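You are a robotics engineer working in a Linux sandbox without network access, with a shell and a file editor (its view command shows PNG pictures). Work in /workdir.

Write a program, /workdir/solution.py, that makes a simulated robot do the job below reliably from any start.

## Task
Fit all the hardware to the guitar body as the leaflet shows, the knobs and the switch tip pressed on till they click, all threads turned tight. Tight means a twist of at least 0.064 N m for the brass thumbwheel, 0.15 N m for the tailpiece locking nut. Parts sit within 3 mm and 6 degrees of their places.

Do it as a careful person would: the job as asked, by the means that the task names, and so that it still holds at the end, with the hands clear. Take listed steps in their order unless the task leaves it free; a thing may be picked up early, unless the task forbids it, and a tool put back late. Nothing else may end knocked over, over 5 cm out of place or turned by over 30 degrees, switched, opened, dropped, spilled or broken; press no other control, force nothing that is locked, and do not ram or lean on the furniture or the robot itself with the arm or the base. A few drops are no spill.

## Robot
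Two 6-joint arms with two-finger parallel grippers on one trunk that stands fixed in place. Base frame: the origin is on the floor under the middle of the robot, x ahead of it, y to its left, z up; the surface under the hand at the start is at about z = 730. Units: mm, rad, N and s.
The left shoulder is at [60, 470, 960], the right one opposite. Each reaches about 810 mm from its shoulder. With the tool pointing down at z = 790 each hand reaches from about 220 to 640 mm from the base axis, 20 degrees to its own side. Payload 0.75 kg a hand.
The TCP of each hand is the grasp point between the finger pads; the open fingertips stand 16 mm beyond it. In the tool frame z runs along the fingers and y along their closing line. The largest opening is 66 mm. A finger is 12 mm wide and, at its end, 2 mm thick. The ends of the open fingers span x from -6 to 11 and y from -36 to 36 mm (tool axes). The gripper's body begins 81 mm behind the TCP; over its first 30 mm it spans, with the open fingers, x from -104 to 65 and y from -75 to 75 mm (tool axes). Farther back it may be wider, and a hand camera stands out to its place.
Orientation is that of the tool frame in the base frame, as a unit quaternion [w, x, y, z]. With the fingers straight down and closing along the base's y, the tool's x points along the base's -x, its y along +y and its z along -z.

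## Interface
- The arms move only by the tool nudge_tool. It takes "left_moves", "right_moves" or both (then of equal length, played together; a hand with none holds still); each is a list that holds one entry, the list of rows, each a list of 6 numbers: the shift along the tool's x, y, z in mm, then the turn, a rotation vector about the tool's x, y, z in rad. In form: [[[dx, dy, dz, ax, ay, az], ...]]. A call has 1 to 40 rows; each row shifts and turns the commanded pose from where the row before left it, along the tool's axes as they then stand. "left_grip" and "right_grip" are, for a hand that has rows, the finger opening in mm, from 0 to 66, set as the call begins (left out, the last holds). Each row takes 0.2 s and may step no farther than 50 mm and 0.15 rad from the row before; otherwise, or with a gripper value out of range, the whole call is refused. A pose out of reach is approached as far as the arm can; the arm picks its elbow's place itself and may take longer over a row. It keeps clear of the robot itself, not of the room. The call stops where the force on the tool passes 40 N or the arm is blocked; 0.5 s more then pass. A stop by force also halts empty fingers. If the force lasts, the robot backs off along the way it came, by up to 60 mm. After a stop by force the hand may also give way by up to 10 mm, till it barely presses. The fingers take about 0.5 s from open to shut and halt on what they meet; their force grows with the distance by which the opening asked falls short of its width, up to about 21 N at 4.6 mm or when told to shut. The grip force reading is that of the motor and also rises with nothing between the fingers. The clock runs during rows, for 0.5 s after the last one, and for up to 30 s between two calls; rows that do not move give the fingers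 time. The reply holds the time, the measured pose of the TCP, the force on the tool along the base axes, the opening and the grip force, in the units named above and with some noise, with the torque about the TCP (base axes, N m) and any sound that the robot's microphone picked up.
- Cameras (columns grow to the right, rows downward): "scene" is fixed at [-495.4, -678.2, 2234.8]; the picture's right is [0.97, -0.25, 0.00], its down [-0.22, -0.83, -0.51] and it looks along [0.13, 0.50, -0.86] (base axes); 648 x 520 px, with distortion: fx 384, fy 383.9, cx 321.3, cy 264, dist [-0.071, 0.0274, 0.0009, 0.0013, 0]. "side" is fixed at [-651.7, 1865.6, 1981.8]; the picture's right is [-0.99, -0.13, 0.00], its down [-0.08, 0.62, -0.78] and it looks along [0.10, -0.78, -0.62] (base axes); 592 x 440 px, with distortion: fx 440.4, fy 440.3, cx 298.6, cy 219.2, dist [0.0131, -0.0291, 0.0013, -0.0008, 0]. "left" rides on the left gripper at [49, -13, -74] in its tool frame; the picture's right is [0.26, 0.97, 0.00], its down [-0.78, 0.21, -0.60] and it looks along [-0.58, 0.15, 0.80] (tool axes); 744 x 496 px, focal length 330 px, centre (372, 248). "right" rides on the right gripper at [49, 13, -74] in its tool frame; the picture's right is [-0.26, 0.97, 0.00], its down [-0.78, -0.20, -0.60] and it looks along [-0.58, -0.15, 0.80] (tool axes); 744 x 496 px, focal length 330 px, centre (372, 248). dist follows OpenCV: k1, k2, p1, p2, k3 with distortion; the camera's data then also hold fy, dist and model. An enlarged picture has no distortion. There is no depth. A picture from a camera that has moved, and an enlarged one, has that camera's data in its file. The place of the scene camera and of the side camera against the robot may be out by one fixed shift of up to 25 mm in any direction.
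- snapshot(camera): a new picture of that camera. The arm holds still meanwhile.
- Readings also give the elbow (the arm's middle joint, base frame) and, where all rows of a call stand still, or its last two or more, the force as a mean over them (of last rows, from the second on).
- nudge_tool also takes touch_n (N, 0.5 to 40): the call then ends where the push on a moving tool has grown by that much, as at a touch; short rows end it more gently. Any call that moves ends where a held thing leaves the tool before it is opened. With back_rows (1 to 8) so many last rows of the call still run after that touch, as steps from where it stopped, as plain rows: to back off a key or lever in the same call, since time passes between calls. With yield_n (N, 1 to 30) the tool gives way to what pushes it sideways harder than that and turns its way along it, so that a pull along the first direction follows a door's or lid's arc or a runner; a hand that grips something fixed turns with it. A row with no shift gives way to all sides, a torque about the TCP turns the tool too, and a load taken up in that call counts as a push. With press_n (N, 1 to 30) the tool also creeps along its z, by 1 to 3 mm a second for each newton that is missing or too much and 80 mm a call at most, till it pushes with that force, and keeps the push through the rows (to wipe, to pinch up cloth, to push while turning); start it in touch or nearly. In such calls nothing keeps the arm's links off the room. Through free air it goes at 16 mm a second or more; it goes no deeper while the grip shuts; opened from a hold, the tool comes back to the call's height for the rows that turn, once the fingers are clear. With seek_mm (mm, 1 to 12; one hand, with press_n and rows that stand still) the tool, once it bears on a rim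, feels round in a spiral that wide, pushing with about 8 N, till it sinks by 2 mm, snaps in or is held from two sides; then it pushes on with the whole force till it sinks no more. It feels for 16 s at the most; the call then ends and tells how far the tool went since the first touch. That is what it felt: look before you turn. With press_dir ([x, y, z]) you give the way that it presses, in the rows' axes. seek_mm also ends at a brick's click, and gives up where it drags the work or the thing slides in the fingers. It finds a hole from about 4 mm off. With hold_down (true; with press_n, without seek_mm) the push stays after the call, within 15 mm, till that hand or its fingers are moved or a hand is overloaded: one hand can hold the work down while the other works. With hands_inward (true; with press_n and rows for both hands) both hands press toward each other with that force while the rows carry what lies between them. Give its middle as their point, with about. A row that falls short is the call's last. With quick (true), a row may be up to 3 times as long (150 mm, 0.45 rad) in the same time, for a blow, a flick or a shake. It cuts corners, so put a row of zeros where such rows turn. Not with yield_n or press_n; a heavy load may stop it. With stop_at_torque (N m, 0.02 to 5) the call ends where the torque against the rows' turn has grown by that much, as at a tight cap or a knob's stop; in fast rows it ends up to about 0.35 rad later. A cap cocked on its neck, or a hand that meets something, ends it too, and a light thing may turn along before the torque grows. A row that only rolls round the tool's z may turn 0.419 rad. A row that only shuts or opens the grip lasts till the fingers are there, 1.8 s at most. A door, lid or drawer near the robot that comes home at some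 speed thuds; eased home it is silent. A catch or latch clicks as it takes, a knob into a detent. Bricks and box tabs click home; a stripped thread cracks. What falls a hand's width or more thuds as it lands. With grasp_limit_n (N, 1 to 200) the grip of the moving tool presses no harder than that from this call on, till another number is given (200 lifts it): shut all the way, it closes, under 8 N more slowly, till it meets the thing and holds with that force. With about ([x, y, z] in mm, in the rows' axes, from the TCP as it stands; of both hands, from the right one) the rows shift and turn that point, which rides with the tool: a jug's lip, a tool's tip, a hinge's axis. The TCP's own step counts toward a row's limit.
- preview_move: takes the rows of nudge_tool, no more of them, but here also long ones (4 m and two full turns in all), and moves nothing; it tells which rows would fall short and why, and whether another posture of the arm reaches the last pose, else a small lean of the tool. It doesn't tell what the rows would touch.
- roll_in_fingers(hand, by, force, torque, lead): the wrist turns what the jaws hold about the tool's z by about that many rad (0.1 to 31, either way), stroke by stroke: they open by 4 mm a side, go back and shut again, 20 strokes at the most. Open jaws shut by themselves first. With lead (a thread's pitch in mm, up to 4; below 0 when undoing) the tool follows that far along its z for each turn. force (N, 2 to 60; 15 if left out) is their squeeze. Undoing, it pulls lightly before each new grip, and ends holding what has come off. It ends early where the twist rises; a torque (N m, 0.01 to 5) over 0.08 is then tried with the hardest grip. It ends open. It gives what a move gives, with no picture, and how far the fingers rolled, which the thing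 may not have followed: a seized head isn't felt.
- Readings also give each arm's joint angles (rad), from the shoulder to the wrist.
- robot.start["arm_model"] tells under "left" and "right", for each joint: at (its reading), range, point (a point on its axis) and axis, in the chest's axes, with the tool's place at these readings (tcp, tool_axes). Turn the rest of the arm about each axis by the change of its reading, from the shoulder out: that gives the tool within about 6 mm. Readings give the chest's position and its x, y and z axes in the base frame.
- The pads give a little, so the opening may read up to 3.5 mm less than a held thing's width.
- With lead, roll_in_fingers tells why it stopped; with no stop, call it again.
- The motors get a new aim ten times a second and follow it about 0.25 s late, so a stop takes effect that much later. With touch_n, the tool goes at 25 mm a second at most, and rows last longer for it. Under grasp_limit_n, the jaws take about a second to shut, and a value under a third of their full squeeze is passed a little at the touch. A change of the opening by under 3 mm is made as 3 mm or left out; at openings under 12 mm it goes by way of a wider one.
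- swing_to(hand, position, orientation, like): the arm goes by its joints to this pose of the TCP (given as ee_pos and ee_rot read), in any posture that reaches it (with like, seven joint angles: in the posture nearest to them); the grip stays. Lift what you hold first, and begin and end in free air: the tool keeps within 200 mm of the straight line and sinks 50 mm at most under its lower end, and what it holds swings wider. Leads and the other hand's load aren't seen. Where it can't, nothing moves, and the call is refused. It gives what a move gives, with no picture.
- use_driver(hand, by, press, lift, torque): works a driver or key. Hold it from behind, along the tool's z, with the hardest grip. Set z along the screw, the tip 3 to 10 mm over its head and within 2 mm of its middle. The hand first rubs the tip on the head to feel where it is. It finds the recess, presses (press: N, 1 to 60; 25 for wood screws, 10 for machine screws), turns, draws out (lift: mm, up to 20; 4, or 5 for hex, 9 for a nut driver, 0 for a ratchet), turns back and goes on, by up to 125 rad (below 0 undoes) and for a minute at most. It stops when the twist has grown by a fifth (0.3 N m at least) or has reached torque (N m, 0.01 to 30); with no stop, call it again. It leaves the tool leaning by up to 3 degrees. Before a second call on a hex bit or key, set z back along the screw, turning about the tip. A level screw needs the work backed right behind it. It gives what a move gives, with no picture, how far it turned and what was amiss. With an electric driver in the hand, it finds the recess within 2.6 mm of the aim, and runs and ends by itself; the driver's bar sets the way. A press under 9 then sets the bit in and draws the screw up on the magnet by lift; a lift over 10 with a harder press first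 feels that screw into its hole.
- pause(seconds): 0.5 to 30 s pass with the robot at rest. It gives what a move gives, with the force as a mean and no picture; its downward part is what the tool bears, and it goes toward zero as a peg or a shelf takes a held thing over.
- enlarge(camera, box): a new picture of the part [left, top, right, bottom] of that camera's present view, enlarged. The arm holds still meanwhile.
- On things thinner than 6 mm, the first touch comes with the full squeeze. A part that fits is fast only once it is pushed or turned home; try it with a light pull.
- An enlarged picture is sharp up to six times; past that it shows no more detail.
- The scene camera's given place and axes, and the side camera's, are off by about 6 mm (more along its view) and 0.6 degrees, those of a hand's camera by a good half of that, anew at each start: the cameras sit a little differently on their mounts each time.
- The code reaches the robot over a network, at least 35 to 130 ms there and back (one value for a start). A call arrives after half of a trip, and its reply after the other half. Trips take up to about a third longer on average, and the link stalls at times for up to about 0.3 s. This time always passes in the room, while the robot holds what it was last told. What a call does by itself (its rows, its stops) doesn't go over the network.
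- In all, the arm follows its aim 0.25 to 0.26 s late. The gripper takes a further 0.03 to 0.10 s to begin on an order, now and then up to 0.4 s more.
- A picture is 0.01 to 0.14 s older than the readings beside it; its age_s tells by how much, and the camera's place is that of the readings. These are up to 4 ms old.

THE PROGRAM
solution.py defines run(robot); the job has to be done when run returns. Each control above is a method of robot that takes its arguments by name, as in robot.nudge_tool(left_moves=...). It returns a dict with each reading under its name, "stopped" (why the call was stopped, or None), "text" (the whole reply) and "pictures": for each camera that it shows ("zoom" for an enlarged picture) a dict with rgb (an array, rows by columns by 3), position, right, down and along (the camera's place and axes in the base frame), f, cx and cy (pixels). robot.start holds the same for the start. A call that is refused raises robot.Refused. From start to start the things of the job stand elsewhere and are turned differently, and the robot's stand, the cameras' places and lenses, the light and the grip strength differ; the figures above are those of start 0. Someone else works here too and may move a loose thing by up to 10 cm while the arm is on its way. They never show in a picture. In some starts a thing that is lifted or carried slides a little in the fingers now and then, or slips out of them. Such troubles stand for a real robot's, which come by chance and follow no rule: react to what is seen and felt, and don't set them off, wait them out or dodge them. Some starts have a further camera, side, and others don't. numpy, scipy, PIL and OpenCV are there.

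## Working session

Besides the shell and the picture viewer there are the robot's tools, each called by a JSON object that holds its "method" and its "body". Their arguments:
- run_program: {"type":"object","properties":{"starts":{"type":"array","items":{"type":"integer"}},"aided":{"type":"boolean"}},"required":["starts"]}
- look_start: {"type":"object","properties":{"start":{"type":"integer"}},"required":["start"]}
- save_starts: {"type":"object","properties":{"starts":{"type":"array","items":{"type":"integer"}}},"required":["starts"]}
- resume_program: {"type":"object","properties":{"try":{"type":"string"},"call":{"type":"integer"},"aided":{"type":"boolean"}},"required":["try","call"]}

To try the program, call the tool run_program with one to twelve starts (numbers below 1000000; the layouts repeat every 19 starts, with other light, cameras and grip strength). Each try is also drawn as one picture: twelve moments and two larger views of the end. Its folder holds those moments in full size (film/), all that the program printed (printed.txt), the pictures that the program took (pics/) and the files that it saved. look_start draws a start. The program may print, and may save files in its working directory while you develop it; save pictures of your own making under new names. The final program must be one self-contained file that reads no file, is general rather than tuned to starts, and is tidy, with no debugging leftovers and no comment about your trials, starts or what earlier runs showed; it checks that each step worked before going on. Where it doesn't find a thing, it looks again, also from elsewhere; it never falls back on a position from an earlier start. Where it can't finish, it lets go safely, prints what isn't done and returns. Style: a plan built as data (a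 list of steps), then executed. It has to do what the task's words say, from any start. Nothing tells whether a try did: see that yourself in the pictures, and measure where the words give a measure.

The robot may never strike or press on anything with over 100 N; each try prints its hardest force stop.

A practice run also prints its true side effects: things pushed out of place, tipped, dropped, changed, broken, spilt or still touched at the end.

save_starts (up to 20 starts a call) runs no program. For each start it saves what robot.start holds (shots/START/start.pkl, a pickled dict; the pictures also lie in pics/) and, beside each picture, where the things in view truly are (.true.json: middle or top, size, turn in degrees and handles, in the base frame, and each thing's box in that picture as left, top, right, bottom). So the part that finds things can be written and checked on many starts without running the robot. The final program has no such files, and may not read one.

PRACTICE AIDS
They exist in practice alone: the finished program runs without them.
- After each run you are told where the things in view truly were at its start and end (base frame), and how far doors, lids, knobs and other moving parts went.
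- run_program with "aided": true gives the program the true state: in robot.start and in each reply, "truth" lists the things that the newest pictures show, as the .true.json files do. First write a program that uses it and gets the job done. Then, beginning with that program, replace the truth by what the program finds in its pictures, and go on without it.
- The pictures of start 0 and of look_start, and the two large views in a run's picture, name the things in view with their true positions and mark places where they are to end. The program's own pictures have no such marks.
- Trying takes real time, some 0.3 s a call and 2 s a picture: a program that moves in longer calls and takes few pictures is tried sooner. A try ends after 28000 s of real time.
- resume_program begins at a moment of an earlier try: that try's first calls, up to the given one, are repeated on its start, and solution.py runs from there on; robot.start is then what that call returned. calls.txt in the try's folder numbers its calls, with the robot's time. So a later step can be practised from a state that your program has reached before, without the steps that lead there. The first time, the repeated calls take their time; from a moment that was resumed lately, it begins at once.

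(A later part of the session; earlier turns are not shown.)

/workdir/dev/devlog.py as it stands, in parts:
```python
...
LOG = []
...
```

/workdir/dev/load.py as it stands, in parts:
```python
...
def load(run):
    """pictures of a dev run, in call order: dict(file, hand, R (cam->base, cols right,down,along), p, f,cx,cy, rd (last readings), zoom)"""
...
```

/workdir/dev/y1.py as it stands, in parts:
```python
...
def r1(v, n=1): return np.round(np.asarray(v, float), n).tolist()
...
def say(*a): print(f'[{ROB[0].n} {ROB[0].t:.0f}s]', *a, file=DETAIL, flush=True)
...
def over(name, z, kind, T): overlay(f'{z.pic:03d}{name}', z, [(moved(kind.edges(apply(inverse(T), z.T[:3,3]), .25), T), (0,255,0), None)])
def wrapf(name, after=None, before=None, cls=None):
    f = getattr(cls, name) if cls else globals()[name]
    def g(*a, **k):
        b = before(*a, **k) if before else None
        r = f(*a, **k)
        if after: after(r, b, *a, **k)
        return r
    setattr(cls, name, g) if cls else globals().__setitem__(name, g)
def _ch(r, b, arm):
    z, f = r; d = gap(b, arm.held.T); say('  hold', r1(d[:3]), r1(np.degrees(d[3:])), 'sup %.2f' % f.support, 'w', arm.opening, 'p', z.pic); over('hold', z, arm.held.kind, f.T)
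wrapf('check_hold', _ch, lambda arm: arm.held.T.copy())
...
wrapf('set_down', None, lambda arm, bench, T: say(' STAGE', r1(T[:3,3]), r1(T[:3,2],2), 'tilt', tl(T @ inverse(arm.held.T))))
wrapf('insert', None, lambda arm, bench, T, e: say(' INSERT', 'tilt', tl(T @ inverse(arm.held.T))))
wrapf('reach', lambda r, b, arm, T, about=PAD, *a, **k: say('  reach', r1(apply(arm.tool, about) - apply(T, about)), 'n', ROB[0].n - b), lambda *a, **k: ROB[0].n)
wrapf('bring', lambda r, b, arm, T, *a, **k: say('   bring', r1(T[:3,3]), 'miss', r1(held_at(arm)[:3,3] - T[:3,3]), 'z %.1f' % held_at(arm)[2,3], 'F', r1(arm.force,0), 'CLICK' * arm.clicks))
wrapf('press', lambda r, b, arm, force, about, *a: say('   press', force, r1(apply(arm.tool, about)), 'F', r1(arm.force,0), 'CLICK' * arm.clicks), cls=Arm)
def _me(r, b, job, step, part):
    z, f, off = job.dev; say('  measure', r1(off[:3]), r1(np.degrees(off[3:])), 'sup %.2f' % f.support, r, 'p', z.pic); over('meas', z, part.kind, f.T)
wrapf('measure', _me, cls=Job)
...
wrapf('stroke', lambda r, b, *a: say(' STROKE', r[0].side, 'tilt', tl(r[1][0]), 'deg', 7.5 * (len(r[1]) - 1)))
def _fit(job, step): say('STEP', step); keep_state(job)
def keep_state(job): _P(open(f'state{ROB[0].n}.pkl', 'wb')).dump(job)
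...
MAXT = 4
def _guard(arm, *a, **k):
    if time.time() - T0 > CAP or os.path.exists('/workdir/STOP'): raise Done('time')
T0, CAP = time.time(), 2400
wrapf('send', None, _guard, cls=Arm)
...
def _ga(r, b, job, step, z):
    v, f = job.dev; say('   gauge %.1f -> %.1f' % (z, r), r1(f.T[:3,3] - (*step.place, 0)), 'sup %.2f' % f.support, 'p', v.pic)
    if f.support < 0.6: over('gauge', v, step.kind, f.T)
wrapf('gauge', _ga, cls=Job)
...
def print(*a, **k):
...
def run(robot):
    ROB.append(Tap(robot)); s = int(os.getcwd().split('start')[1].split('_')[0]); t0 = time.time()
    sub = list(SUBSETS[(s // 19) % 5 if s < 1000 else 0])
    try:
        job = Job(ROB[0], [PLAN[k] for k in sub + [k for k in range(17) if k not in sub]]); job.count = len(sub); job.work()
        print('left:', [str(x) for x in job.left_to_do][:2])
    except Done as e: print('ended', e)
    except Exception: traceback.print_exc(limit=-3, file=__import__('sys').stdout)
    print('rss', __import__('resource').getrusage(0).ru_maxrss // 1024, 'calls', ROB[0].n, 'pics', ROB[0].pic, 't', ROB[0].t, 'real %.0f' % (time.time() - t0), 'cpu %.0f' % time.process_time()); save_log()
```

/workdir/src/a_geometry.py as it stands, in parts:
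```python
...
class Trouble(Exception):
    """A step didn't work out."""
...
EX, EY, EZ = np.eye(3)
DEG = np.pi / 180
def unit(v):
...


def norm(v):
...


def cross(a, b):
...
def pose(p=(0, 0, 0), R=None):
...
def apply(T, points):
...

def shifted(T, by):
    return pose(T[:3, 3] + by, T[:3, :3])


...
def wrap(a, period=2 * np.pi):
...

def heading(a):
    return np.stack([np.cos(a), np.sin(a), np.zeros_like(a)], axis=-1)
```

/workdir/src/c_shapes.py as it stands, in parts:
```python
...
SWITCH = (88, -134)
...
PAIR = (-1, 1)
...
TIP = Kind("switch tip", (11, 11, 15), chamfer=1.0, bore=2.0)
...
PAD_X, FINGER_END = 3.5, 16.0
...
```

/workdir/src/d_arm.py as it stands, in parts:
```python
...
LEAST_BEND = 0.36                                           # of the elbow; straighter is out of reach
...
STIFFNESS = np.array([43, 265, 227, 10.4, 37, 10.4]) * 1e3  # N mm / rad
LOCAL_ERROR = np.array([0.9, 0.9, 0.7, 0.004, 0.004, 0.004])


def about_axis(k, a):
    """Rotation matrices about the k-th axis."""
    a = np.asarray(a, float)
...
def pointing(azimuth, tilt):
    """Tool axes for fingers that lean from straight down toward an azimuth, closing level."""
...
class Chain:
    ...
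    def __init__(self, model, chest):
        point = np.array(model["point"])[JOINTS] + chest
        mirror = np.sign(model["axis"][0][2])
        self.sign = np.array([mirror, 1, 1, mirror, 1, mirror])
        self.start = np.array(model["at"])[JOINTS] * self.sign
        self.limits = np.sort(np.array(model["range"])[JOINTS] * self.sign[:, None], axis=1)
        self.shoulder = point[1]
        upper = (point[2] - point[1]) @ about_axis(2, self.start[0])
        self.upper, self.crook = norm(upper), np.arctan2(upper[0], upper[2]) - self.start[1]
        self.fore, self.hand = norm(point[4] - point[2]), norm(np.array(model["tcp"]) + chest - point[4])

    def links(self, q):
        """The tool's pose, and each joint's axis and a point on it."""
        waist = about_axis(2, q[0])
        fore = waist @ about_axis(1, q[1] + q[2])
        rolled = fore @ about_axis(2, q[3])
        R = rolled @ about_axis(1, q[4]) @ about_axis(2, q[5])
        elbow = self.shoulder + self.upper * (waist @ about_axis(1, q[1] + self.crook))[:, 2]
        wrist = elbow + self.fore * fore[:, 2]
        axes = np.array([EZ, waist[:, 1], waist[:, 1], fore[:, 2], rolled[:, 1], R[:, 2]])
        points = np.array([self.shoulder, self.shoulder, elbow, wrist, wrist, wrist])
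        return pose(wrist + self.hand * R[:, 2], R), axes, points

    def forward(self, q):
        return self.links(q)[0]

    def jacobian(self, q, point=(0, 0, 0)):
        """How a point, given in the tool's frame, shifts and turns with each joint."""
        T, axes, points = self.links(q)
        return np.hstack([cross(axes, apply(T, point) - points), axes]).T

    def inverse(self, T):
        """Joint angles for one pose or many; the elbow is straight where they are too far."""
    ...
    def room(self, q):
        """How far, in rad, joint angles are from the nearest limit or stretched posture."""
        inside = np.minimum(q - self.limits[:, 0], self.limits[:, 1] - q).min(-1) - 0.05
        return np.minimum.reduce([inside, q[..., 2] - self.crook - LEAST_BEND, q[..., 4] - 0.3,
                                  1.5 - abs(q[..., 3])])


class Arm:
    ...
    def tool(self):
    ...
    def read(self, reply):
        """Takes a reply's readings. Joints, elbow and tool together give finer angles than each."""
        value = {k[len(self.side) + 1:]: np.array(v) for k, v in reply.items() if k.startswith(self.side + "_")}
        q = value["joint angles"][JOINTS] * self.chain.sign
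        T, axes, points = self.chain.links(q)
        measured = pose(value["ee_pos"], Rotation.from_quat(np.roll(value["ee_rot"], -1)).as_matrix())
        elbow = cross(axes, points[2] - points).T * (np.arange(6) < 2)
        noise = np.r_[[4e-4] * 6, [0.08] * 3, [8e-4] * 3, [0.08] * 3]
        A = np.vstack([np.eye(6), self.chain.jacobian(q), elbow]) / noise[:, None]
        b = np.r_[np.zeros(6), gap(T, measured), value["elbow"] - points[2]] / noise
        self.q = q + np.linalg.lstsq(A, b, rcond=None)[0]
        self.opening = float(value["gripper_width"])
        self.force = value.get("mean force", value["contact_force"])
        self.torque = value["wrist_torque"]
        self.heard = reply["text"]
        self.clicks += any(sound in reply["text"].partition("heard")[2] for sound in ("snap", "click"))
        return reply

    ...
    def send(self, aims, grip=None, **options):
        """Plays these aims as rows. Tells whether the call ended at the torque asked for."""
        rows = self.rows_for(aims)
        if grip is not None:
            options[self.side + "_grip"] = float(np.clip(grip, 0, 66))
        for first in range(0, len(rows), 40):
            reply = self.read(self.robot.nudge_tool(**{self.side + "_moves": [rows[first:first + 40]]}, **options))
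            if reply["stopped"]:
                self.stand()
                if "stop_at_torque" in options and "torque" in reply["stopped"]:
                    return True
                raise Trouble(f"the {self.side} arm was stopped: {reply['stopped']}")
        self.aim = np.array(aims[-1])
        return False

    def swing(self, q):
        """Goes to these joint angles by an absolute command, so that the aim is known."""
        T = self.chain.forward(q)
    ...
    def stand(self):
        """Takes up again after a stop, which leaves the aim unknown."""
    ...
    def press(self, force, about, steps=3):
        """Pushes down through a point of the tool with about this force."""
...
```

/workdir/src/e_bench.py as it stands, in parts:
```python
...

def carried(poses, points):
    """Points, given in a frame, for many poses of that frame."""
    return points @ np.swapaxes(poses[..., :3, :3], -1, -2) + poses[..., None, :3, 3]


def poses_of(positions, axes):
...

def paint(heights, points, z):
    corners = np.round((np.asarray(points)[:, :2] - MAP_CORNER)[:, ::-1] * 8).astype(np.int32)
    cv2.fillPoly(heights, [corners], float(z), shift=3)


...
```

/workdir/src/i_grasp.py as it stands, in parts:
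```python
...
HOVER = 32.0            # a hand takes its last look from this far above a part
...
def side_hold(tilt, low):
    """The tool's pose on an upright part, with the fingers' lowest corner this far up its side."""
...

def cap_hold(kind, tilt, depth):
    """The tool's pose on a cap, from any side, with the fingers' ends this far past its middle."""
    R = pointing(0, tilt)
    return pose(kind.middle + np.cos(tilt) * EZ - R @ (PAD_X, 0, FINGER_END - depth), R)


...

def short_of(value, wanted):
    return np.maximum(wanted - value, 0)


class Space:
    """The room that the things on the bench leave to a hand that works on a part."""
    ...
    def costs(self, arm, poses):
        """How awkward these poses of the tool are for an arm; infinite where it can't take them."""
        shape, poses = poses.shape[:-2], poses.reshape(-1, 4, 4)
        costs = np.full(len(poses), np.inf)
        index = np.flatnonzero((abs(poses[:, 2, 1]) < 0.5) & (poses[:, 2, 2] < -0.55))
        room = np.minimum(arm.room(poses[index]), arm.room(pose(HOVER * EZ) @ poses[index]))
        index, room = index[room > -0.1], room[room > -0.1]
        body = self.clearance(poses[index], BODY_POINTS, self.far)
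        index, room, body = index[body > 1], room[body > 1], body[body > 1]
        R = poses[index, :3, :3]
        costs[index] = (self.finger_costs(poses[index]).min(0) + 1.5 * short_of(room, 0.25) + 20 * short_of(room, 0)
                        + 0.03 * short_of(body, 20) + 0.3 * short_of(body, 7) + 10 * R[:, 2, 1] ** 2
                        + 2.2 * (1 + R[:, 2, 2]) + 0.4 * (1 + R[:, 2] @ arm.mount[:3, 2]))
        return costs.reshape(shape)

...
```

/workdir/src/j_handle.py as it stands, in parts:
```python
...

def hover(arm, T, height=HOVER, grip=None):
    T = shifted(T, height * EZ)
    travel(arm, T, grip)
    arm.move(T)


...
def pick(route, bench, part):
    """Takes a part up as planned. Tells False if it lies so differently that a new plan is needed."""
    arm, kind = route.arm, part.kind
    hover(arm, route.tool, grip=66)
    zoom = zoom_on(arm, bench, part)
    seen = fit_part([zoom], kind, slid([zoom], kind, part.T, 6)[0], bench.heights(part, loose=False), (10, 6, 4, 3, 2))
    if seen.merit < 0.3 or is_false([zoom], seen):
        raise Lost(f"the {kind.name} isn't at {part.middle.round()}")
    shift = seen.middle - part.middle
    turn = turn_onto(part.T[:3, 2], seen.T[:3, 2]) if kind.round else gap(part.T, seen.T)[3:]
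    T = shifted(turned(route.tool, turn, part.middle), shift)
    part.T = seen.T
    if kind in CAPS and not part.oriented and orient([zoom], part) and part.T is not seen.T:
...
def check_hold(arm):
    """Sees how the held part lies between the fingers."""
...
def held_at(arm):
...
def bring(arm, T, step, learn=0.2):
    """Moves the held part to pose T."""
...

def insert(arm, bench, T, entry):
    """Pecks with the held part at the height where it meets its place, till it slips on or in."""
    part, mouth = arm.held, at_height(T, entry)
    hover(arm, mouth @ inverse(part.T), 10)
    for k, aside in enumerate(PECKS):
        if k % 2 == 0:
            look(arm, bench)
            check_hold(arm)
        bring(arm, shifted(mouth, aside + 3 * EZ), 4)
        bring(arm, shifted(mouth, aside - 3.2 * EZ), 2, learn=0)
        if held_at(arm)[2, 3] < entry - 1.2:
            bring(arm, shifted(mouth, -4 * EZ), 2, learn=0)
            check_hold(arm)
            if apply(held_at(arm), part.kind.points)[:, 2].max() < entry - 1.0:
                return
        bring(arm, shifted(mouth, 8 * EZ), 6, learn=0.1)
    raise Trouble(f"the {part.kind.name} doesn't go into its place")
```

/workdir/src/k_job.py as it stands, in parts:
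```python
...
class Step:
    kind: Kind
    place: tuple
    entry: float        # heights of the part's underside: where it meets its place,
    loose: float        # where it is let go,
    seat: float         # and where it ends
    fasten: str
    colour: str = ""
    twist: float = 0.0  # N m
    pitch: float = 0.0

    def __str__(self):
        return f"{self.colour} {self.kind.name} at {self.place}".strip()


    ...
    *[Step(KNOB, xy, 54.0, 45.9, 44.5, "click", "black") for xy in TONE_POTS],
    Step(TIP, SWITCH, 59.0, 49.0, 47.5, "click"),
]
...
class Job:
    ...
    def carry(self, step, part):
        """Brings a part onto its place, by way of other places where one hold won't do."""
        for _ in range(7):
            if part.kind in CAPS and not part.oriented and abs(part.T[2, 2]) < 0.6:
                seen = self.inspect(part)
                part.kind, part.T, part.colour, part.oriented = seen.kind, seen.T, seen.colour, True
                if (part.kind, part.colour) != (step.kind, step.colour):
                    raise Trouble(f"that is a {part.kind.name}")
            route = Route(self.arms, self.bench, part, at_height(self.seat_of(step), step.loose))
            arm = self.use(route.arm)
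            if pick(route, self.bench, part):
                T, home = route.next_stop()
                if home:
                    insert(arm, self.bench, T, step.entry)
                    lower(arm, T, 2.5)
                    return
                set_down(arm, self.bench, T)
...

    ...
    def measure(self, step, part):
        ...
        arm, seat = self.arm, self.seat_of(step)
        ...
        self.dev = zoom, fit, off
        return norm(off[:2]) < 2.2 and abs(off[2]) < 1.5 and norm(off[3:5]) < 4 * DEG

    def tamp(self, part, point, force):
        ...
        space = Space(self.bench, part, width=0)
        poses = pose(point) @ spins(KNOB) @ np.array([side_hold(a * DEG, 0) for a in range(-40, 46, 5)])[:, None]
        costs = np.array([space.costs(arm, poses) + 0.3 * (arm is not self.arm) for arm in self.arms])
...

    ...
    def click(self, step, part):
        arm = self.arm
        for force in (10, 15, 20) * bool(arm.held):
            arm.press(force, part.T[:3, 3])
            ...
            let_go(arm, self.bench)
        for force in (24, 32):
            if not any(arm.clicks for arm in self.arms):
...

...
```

```bash
cd /workdir; python3 - <<'E'
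import re
def sub(f,a,b,c=1):
    s=open(f).read(); assert a in s,(f,a); open(f,'w').write(s.replace(a,b,c))
f='src/d_arm.py'
sub(f,'''LOCAL_ERROR = np.array([0.9, 0.9, 0.7, 0.004, 0.004, 0.004])
''','''LOCAL_ERROR = np.array([0.9, 0.9, 0.7, 0.004, 0.004, 0.004])
# The robot keeps these balls about its hand off the plate that it stands on, and off its waists.
BALLS = np.array([(-4, 0, -19, 73), (-2, 39, -84, 72), (-2, -39, -84, 72), (-97, 0, -119, 50), (0, 0, -200, 77)])
PLATE_FRONT, PLATE_TOP, WAIST_RADIUS, WAIST_TOP = 147, 820, 72, 891
''')
sub(f,'''        self.fore, self.hand = norm(point[4] - point[2]), norm(np.array(model["tcp"]) + chest - point[4])

    def links(self, q):
        """The tool's pose, and each joint's axis and a point on it."""
        waist = about_axis(2, q[0])
        fore = waist @ about_axis(1, q[1] + q[2])
        rolled = fore @ about_axis(2, q[3])
        R = rolled @ about_axis(1, q[4]) @ about_axis(2, q[5])
        elbow = self.shoulder + self.upper * (waist @ about_axis(1, q[1] + self.crook))[:, 2]
        wrist = elbow + self.fore * fore[:, 2]
        axes = np.array([EZ, waist[:, 1], waist[:, 1], fore[:, 2], rolled[:, 1], R[:, 2]])
        points = np.array([self.shoulder, self.shoulder, elbow, wrist, wrist, wrist])
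        return pose(wrist + self.hand * R[:, 2], R), axes, points

    def forward(self, q):
        return self.links(q)[0]

    def jacobian(self, q, point=(0, 0, 0)):
        """How a point, given in the tool's frame, shifts and turns with each joint."""
        T, axes, points = self.links(q)
        return np.hstack([cross(axes, apply(T, point) - points), axes]).T
''','''        self.fore, self.hand = norm(point[4] - point[2]), norm(np.array(model["tcp"]) + chest - point[4])
        self.keep_off = 12.0

    def links(self, q):
        """For one set of joint angles or many: the tool's pose, and each joint's axis and a point on it."""
        q = np.moveaxis(q, -1, 0)
        waist = about_axis(2, q[0])
        fore = waist @ about_axis(1, q[1] + q[2])
        rolled = fore @ about_axis(2, q[3])
        R = rolled @ about_axis(1, q[4]) @ about_axis(2, q[5])
        elbow = self.shoulder + self.upper * (waist @ about_axis(1, q[1] + self.crook))[..., 2]
        wrist = elbow + self.fore * fore[..., 2]
        axes = [EZ, waist[..., 1], waist[..., 1], fore[..., 2], rolled[..., 1], R[..., 2]]
        return poses_of(wrist + self.hand * R[..., 2], R), axes, [self.shoulder] * 2 + [elbow] + [wrist] * 3

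    def forward(self, q):
        return self.links(q)[0]

    def jacobian(self, q, point=(0, 0, 0)):
        """How a point, given in the tool's frame, shifts and turns with each joint."""
        T, axes, points = self.links(q)
        return np.hstack([cross(axes, apply(T, point) - points), axes]).T
''')
sub(f,'''        """How far, in rad, joint angles are from the nearest limit or stretched posture."""
        inside = np.minimum(q - self.limits[:, 0], self.limits[:, 1] - q).min(-1) - 0.05
        return np.minimum.reduce([inside, q[..., 2] - self.crook - LEAST_BEND, q[..., 4] - 0.3,
                                  1.5 - abs(q[..., 3])])
''','''        """How far, in rad or 100 mm, joint angles are from a limit, a stretched posture or the robot itself."""
        inside = np.minimum(q - self.limits[:, 0], self.limits[:, 1] - q).min(-1) - 0.05
        x, y, z = np.moveaxis(carried(self.forward(q), BALLS[:, :3]), -1, 0)
        aside = np.hypot(x - self.shoulder[0], y - self.shoulder[1]) - WAIST_RADIUS
        clear = np.minimum(np.hypot(short_of(PLATE_FRONT, x), short_of(PLATE_TOP, z)),
                           np.hypot(short_of(0, aside), short_of(WAIST_TOP, z))) - BALLS[:, 3]
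        return np.minimum.reduce([inside, q[..., 2] - self.crook - LEAST_BEND, q[..., 4] - 0.3,
                                  1.5 - abs(q[..., 3]), (clear.min(-1) - self.keep_off) / 100])
''')
sub(f,'''        elbow = cross(axes, points[2] - points).T * (np.arange(6) < 2)''','''        elbow = cross(axes, points[2] - np.array(points)).T * (np.arange(6) < 2)''')
sub(f,'''                raise Trouble(f"the {self.side} arm was stopped: {reply['stopped']}")
''','''                raise Trouble(f"the {self.side} arm was stopped: {reply['stopped']}")
            if "out of reach" in reply["text"]:
                self.chain.keep_off += 6 * ("body" in reply["text"])
                self.stand()
                raise Trouble(f"the {self.side} arm fell short")
''')
f='src/e_bench.py'
s=open(f).read()
i,j=s.index('def carried('),s.index('def paint(')
blk=s[i:j]; open(f,'w').write(s[:i]+s[j:])
f='src/a_geometry.py'
sub(f,'def shifted(',blk+'def shifted(')
sub(f,'def heading(','''def short_of(value, wanted):
    return np.maximum(wanted - value, 0)


def heading(''')
sub('src/i_grasp.py','''def short_of(value, wanted):
    return np.maximum(wanted - value, 0)


''','')
E
grep -n "def wrap\|wrap(" src/*.py; python3 - <<'E'
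import pickle
L=pickle.load(open('/workdir/runs/023_start37/log.pkl','rb')) if __import__('os').path.exists('/workdir/runs/023_start37/log.pkl') else None
import glob
if L is None: L=pickle.load(open(glob.glob('/workdir/runs/023_*/log.pkl')[0],'rb'))
for e in L[::-1]:
    if e[0]=='call' and e[4].get('truth'):
        t=e[4]['truth']; print(type(t), t if isinstance(t,dict) and len(str(t))<900 else str(t)[:1200]); break
E
cat dev/truth.py | head -14
```

```text
src/a_geometry.py:110:def wrap(a, period=2 * np.pi):
<class 'list'> [{'name': 'maple pickup shim', 'centre': [294.0, -214.0, 743.0], 'size': [37.0, 69.0, 8.0], 'yaw': -114.0, 'tilt': 0, 'foot_top_z': [739.0, 747.0]}, {'name': 'nickel pickup', 'centre': [440.0, -208.0, 749.0], 'size': [38.0, 70.0, 20.0], 'yaw': -90.0, 'tilt': 0, 'foot_top_z': [739.0, 759.0]}, {'name': 'pickup surround', 'centre': [550.0, -208.0, 750.0], 'size': [46.0, 90.0, 8.0], 'yaw': -90.0, 'tilt': 0, 'foot_top_z': [746.0, 754.0]}, {'name': 'maple pickup shim', 'centre': [301.0, -336.0, 740.0], 'size': [37.0, 69.0, 8.0], 'yaw': 157.0, 'tilt': 10, 'foot_top_z': [730.0, 751.0]}, {'name': 'nickel pickup', 'centre': [441.0, -341.0, 745.0], 'size': [38.0, 70.0, 20.0], 'yaw': 100.0, 'tilt': 12, 'foot_top_z': [730.0, 760.0]}, {'name': 'pickup surround', 'centre': [550.0, -284.0, 750.0], 'size': [46.0, 90.0, 8.0], 'yaw': -90.0, 'tilt': 0, 'foot_top_z': [746.0, 754.0]}, {'name': 'six-saddle bridge', 'centre': [532.0, 340.0, 752.0], 'size': [14.0, 88.0, 13.0], 'yaw': 0.0, 'tilt': 0, 'foot_top_z': [746.0, 759.0]}, {'name': 'tailpiece bar', 'centre': [578.0, 340.0, 754.0], 'size': [19.0, 101.0, 16.0], 'yaw': 0.0, 'tilt': 0, 'foot_top_z': [746.0, 762.0]}, {'name': 'brass thumbwheel', 'centre'
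import json,glob,numpy as np
def truth(s):
    seen={}
    for f in glob.glob(f'/workdir/shots/{s%19}/pics/*.true.json'):
        d=json.load(open(f));L=d if isinstance(d,list) else [v for v in d.values() if isinstance(v,list)][0]
        for t in L:
            key=[k for k in t if 'mid' in k or 'top' in k or 'cent' in k][0]
            seen[(t['name'],tuple(t[key]))]=t
    return seen
if __name__=='__main__':
    for s in(6,11,12,15):
        print(s,'; '.join('%s %s'%(k[0].split()[0][:5]+k[0].split()[-1],(np.array(k[1])-[449,0,739]).round().astype(int).tolist()) for k in sorted(truth(s)) if any(w in k[0] for w in('nut','knob','tip','shim','nickel pickup'))))
```

```bash
cd /workdir; cat > /tmp/ed.py <<'E'
def sub(f,a,b,c=1):
    f='/workdir/'+f; s=open(f).read(); assert a in s,(f,a[:60]); open(f,'w').write(s.replace(a,b,c))
def cut(f,a,b,new):
    f='/workdir/'+f; s=open(f).read(); i=s.index(a); j=s.index(b,i); open(f,'w').write(s[:i]+new+s[j:])
E
python3 - <<'E'
import sys; sys.path.insert(0,'/tmp')
from ed import *
cut('src/a_geometry.py','def wrap(','def short_of','')
f='src/i_grasp.py'
sub(f,'''def cap_hold(''','''def poke(tilt):
    """The tool's pose with the lowest corner of the shut fingers on a point."""
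    R = pointing(0, tilt)
    return pose(-min((R @ (PAD_X + 4.6 * s, 0, FINGER_END) for s in PAIR), key=lambda p: p[2]), R)


def backed_off(poses):
    """The tool's poses from which it takes its last look before it goes to these."""
    return poses_of(poses[..., :3, 3] + HOVER * unit(EZ - poses[..., :3, 2]), poses[..., :3, :3])


def cap_hold(''')
sub(f,'''        room = np.minimum(arm.room(poses[index]), arm.room(pose(HOVER * EZ) @ poses[index]))
''','''        room = np.minimum(arm.room(poses[index]), arm.room(pose(HOVER * EZ) @ poses[index]))
        index, room = index[room > -0.1], room[room > -0.1]
        room = np.minimum(room, arm.room(backed_off(poses[index])) + 0.05)
''')
f='src/j_handle.py'
sub(f,'''    hover(arm, route.tool, grip=66)
''','''    hover(arm, backed_off(route.tool), 0, grip=66)
''')
sub(f,'def hover(arm, T, height=HOVER, grip=None):','def hover(arm, T, height, grip=None):')
sub(f,'''def insert(arm, bench, T, entry):
    """Pecks with the held part at the height where it meets its place, till it slips on or in."""''','''def insert(arm, bench, T, entry, push):
    """Pecks with the held part at the height where it meets its place, till it slips on or in.

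    A part that fits tightly gets a push with each peck."""''')
sub(f,'''        if held_at(arm)[2, 3] < entry - 1.2:
            bring(arm, shifted(mouth, -4 * EZ), 2, learn=0)
            check_hold(arm)
            if apply(held_at(arm), part.kind.points)[:, 2].max() < entry - 1.0:
                return
''','''        if push:
            arm.press(push, part.T[:3, 3])
        if held_at(arm)[2, 3] < entry - 1.2:
            bring(arm, shifted(mouth, -(4 + push / 3) * EZ), 2, learn=0)
            check_hold(arm)
            if apply(held_at(arm), part.kind.points)[:, 2].max() < entry - 1.0 - push / 8:
                return
''')
f='src/k_job.py'
sub(f,'''    pitch: float = 0.0
''','''    pitch: float = 0.0
    push: float = 0.0   # N, to start it onto its place
''')
sub(f,'Step(TIP, SWITCH, 59.0, 49.0, 47.5, "click")','Step(TIP, SWITCH, 59.0, 52.5, 48.5, "click", push=9)')
sub(f,'insert(arm, self.bench, T, step.entry)','insert(arm, self.bench, T, step.entry, step.push)')
sub(f,'''np.array([side_hold(a * DEG, 0) for a in range(-40, 46, 5)])[:, None]''','''np.array([poke(a * DEG) for a in range(-42, 49, 6) if a])[:, None]''')
sub(f,'''        for force in (10, 15, 20) * bool(arm.held):''','''        for force in ((step.push,) if step.push else (10, 15, 20)) * bool(arm.held):''')
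sub(f,'''        for force in (24, 32):''','''        for force in (16, 24, 32):''')
sub(f,'''        return norm(off[:2]) < 2.2 and abs(off[2]) < 1.5 and norm(off[3:5]) < 4 * DEG''','''        return norm(off[:2]) < 2.2 and (abs(off[2]) < 1.5 or part.kind is TIP) and norm(off[3:5]) < 4 * DEG''')
f='dev/y1.py'
sub(f,'''def wrapf(''','''def tr(kind):
    rep = next((e[4] for e in LOG[::-1] if e[0] == 'call'), {}); a = ARMS[0]
    if not rep.get('truth') or kind is None: return ''
    c = CENTRE[START % 19]; p = held_at(a)[:2, 3] if a.held else a.tool[:2, 3]
    t = [(norm(np.array(t['centre'][:2]) - c - p), t) for t in rep['truth'] if kind.name in t['name']]
    if not t: return 'T-'
    t = min(t, key=lambda x: x[0])[1]
    return 'T%s t%d' % (r1(np.array(t['centre']) - (*c, 739 + (kind.height + kind.crown) / 2)), t['tilt'])
CENTRE = {k: v for ks, v in [((0,), (449,-50)), ((1,4,10,14,18), (449,50)), ((2,), (499,0)), ((3,8,9), (549,0)), ((5,), (499,-50)), ((6,11,12,15), (449,0)), ((7,), (449,100)), ((13,), (499,100)), ((16,), (499,50)), ((17,), (549,100))] for k in ks}
ARMS = [None]; KIND = [None]; START = int(os.getcwd().split('start')[1].split('_')[0])
def wrapf(''')
sub(f,"""'w', arm.opening, 'p', z.pic); over('hold'""","""'w', arm.opening, 'p', z.pic, r1(held_at(arm)[:3, 3]), tr(arm.held.kind)); over('hold'""")
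sub(f,"""'z %.1f' % held_at(arm)[2,3], 'F', r1(arm.force,0), 'CLICK' * arm.clicks))""","""'z %.1f' % held_at(arm)[2,3], 'Fz %.0f' % arm.force[2], 'CLICK' * arm.clicks, tr(KIND[0])))""")
sub(f,"""'F', r1(arm.force,0), 'CLICK' * arm.clicks), cls=Arm)""","""'F', r1(arm.force,0), 'CLICK' * arm.clicks, tr(KIND[0])), cls=Arm)""")
sub(f,"""r, 'p', z.pic); over('meas'""","""r, 'p', z.pic, tr(KIND[0])); over('meas'""")
sub(f,"""'sup %.2f' % f.support, 'p', v.pic)
    if f.support""","""'sup %.2f' % f.support, 'p', v.pic, tr(KIND[0]))
    if f.support""")
sub(f,"""lambda arm, bench, T, e: say(' INSERT'""","""lambda arm, bench, T, *e: say(' INSERT'""")
sub(f,"def _fit(job, step): say('STEP', step); keep_state(job)","def _fit(job, step): say('STEP', step); keep_state(job); KIND[0] = step.kind")
sub(f,"def _guard(arm, *a, **k):\n","def _guard(arm, *a, **k):\n    ARMS[0] = arm\n")
sub(f,"s = int(os.getcwd().split('start')[1].split('_')[0]); t0","s = START; t0")
E
dev/build.sh y1.py; cd dev; export PYTHONPATH=$PYTHONPATH:.; python3 pl.py 0 6 3 17 0 2>&1 | cut -c1-700
```

```text
2141 solution.py
6 22s thu[2.1] l-5>-5 ~l0:150 | thu[2.2] l-10>-10 ~l15:105 | bri[2.1] l-5>-5 | shi[2.3] r-15>-15 | shi[2.1] r-5>-5 | pic[2.4] r-10>-10 | pic[4.7] r-17>-5 | sur[2.6] r-15>-15 | sur[2.2] r0>0 | tai[2.1] l-5>-5 | nut[2.1] l-5>-5 ~l-5:230 | nut[2.1] l-5>-5 ~l0:230 | kno[2.1] l-5>-5 | kno[2.4] l-2>-30 | kno[2.1] l-5>-5 | kno[2.1] l-5>-5 | tip[10.6] l35>-55@-50,157L r35>-55
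3 21s thu[2.3] l-15>-15 ~l20:90 | thu[2.7] l-25>-25 ~l35:55 | bri[2.9] l-25>-25 | shi[6.2] r-5>-5@-105,-229 r-40>-40 | shi[2.3] r-15>-15 | pic[4.4] r-35>-35 | pic[2.3] r-15>-15 | sur[6.0] r35>35 | sur[2.4] r-20>-20 | tai[6.9] l-22>-22 | nut[2.1] l-5>-5 ~l0:230 | nut[2.4] l-20>-20 ~l30:75 | kno[2.3] l8>-20 | kno[2.1] l-5>-5 | kno[2.1] l-5>-5 | kno[2.1] l-5>-5 | tip[6.7] l-5>-5@-124,117L r40>-50
17 26s thu[2.1] l-5>-5 ~l0:230 | thu[2.3] l-15>-15 ~l20:90 | bri[2.3] l-10>-10 | shi[4.9] r-15>-15@-77,-104 l-20>-20 | shi[4.2] r-36>-40 | pic[4.9] r-15>-15@-77,-104 l-20>-20 | pic[4.3] r-40>-40 | sur[6.0] r-25>-25@-77,-104 l-20>-20 | sur[4.4] r-40>-40 | tai[5.9] l-9>-9 | nut[2.1] l-5>-5 ~l-5:230 | nut[2.2] l-10>-10 ~l10:115 | kno[2.1] l-5>-5 | kno[2.1] l-5>-5 | kno[2.1] l-5>-5 | kno[2.4] l-2>-30 | tip[7.1] l8>-25@-83,-104L r45>-45
0 14s thu[2.2] l-10>-10 ~r0:225 | thu[2.4] l-20>-20 ~r25:80 | bri[2.3] l-15>-15 | shi[2.1] r-5>-5 | shi[2.1] r-5>-5 | pic[2.1] r-5>-5 | pic[2.1] r-5>-5 | sur[2.5] r-10>-10 | sur[2.2] r0>0 | tai[2.2] l-10>-10 | nut[2.1] l-5>-5 ~l-5:230 | nut[2.2] l-10>-10 ~l15:105 | kno[2.4] l-31>5 | kno[2.1] l-5>-5 | kno[2.1] l-5>-5 | kno[2.1] l-5>-5 | tip[6.3] l45>-45@-69,-45 r-5>-5
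```

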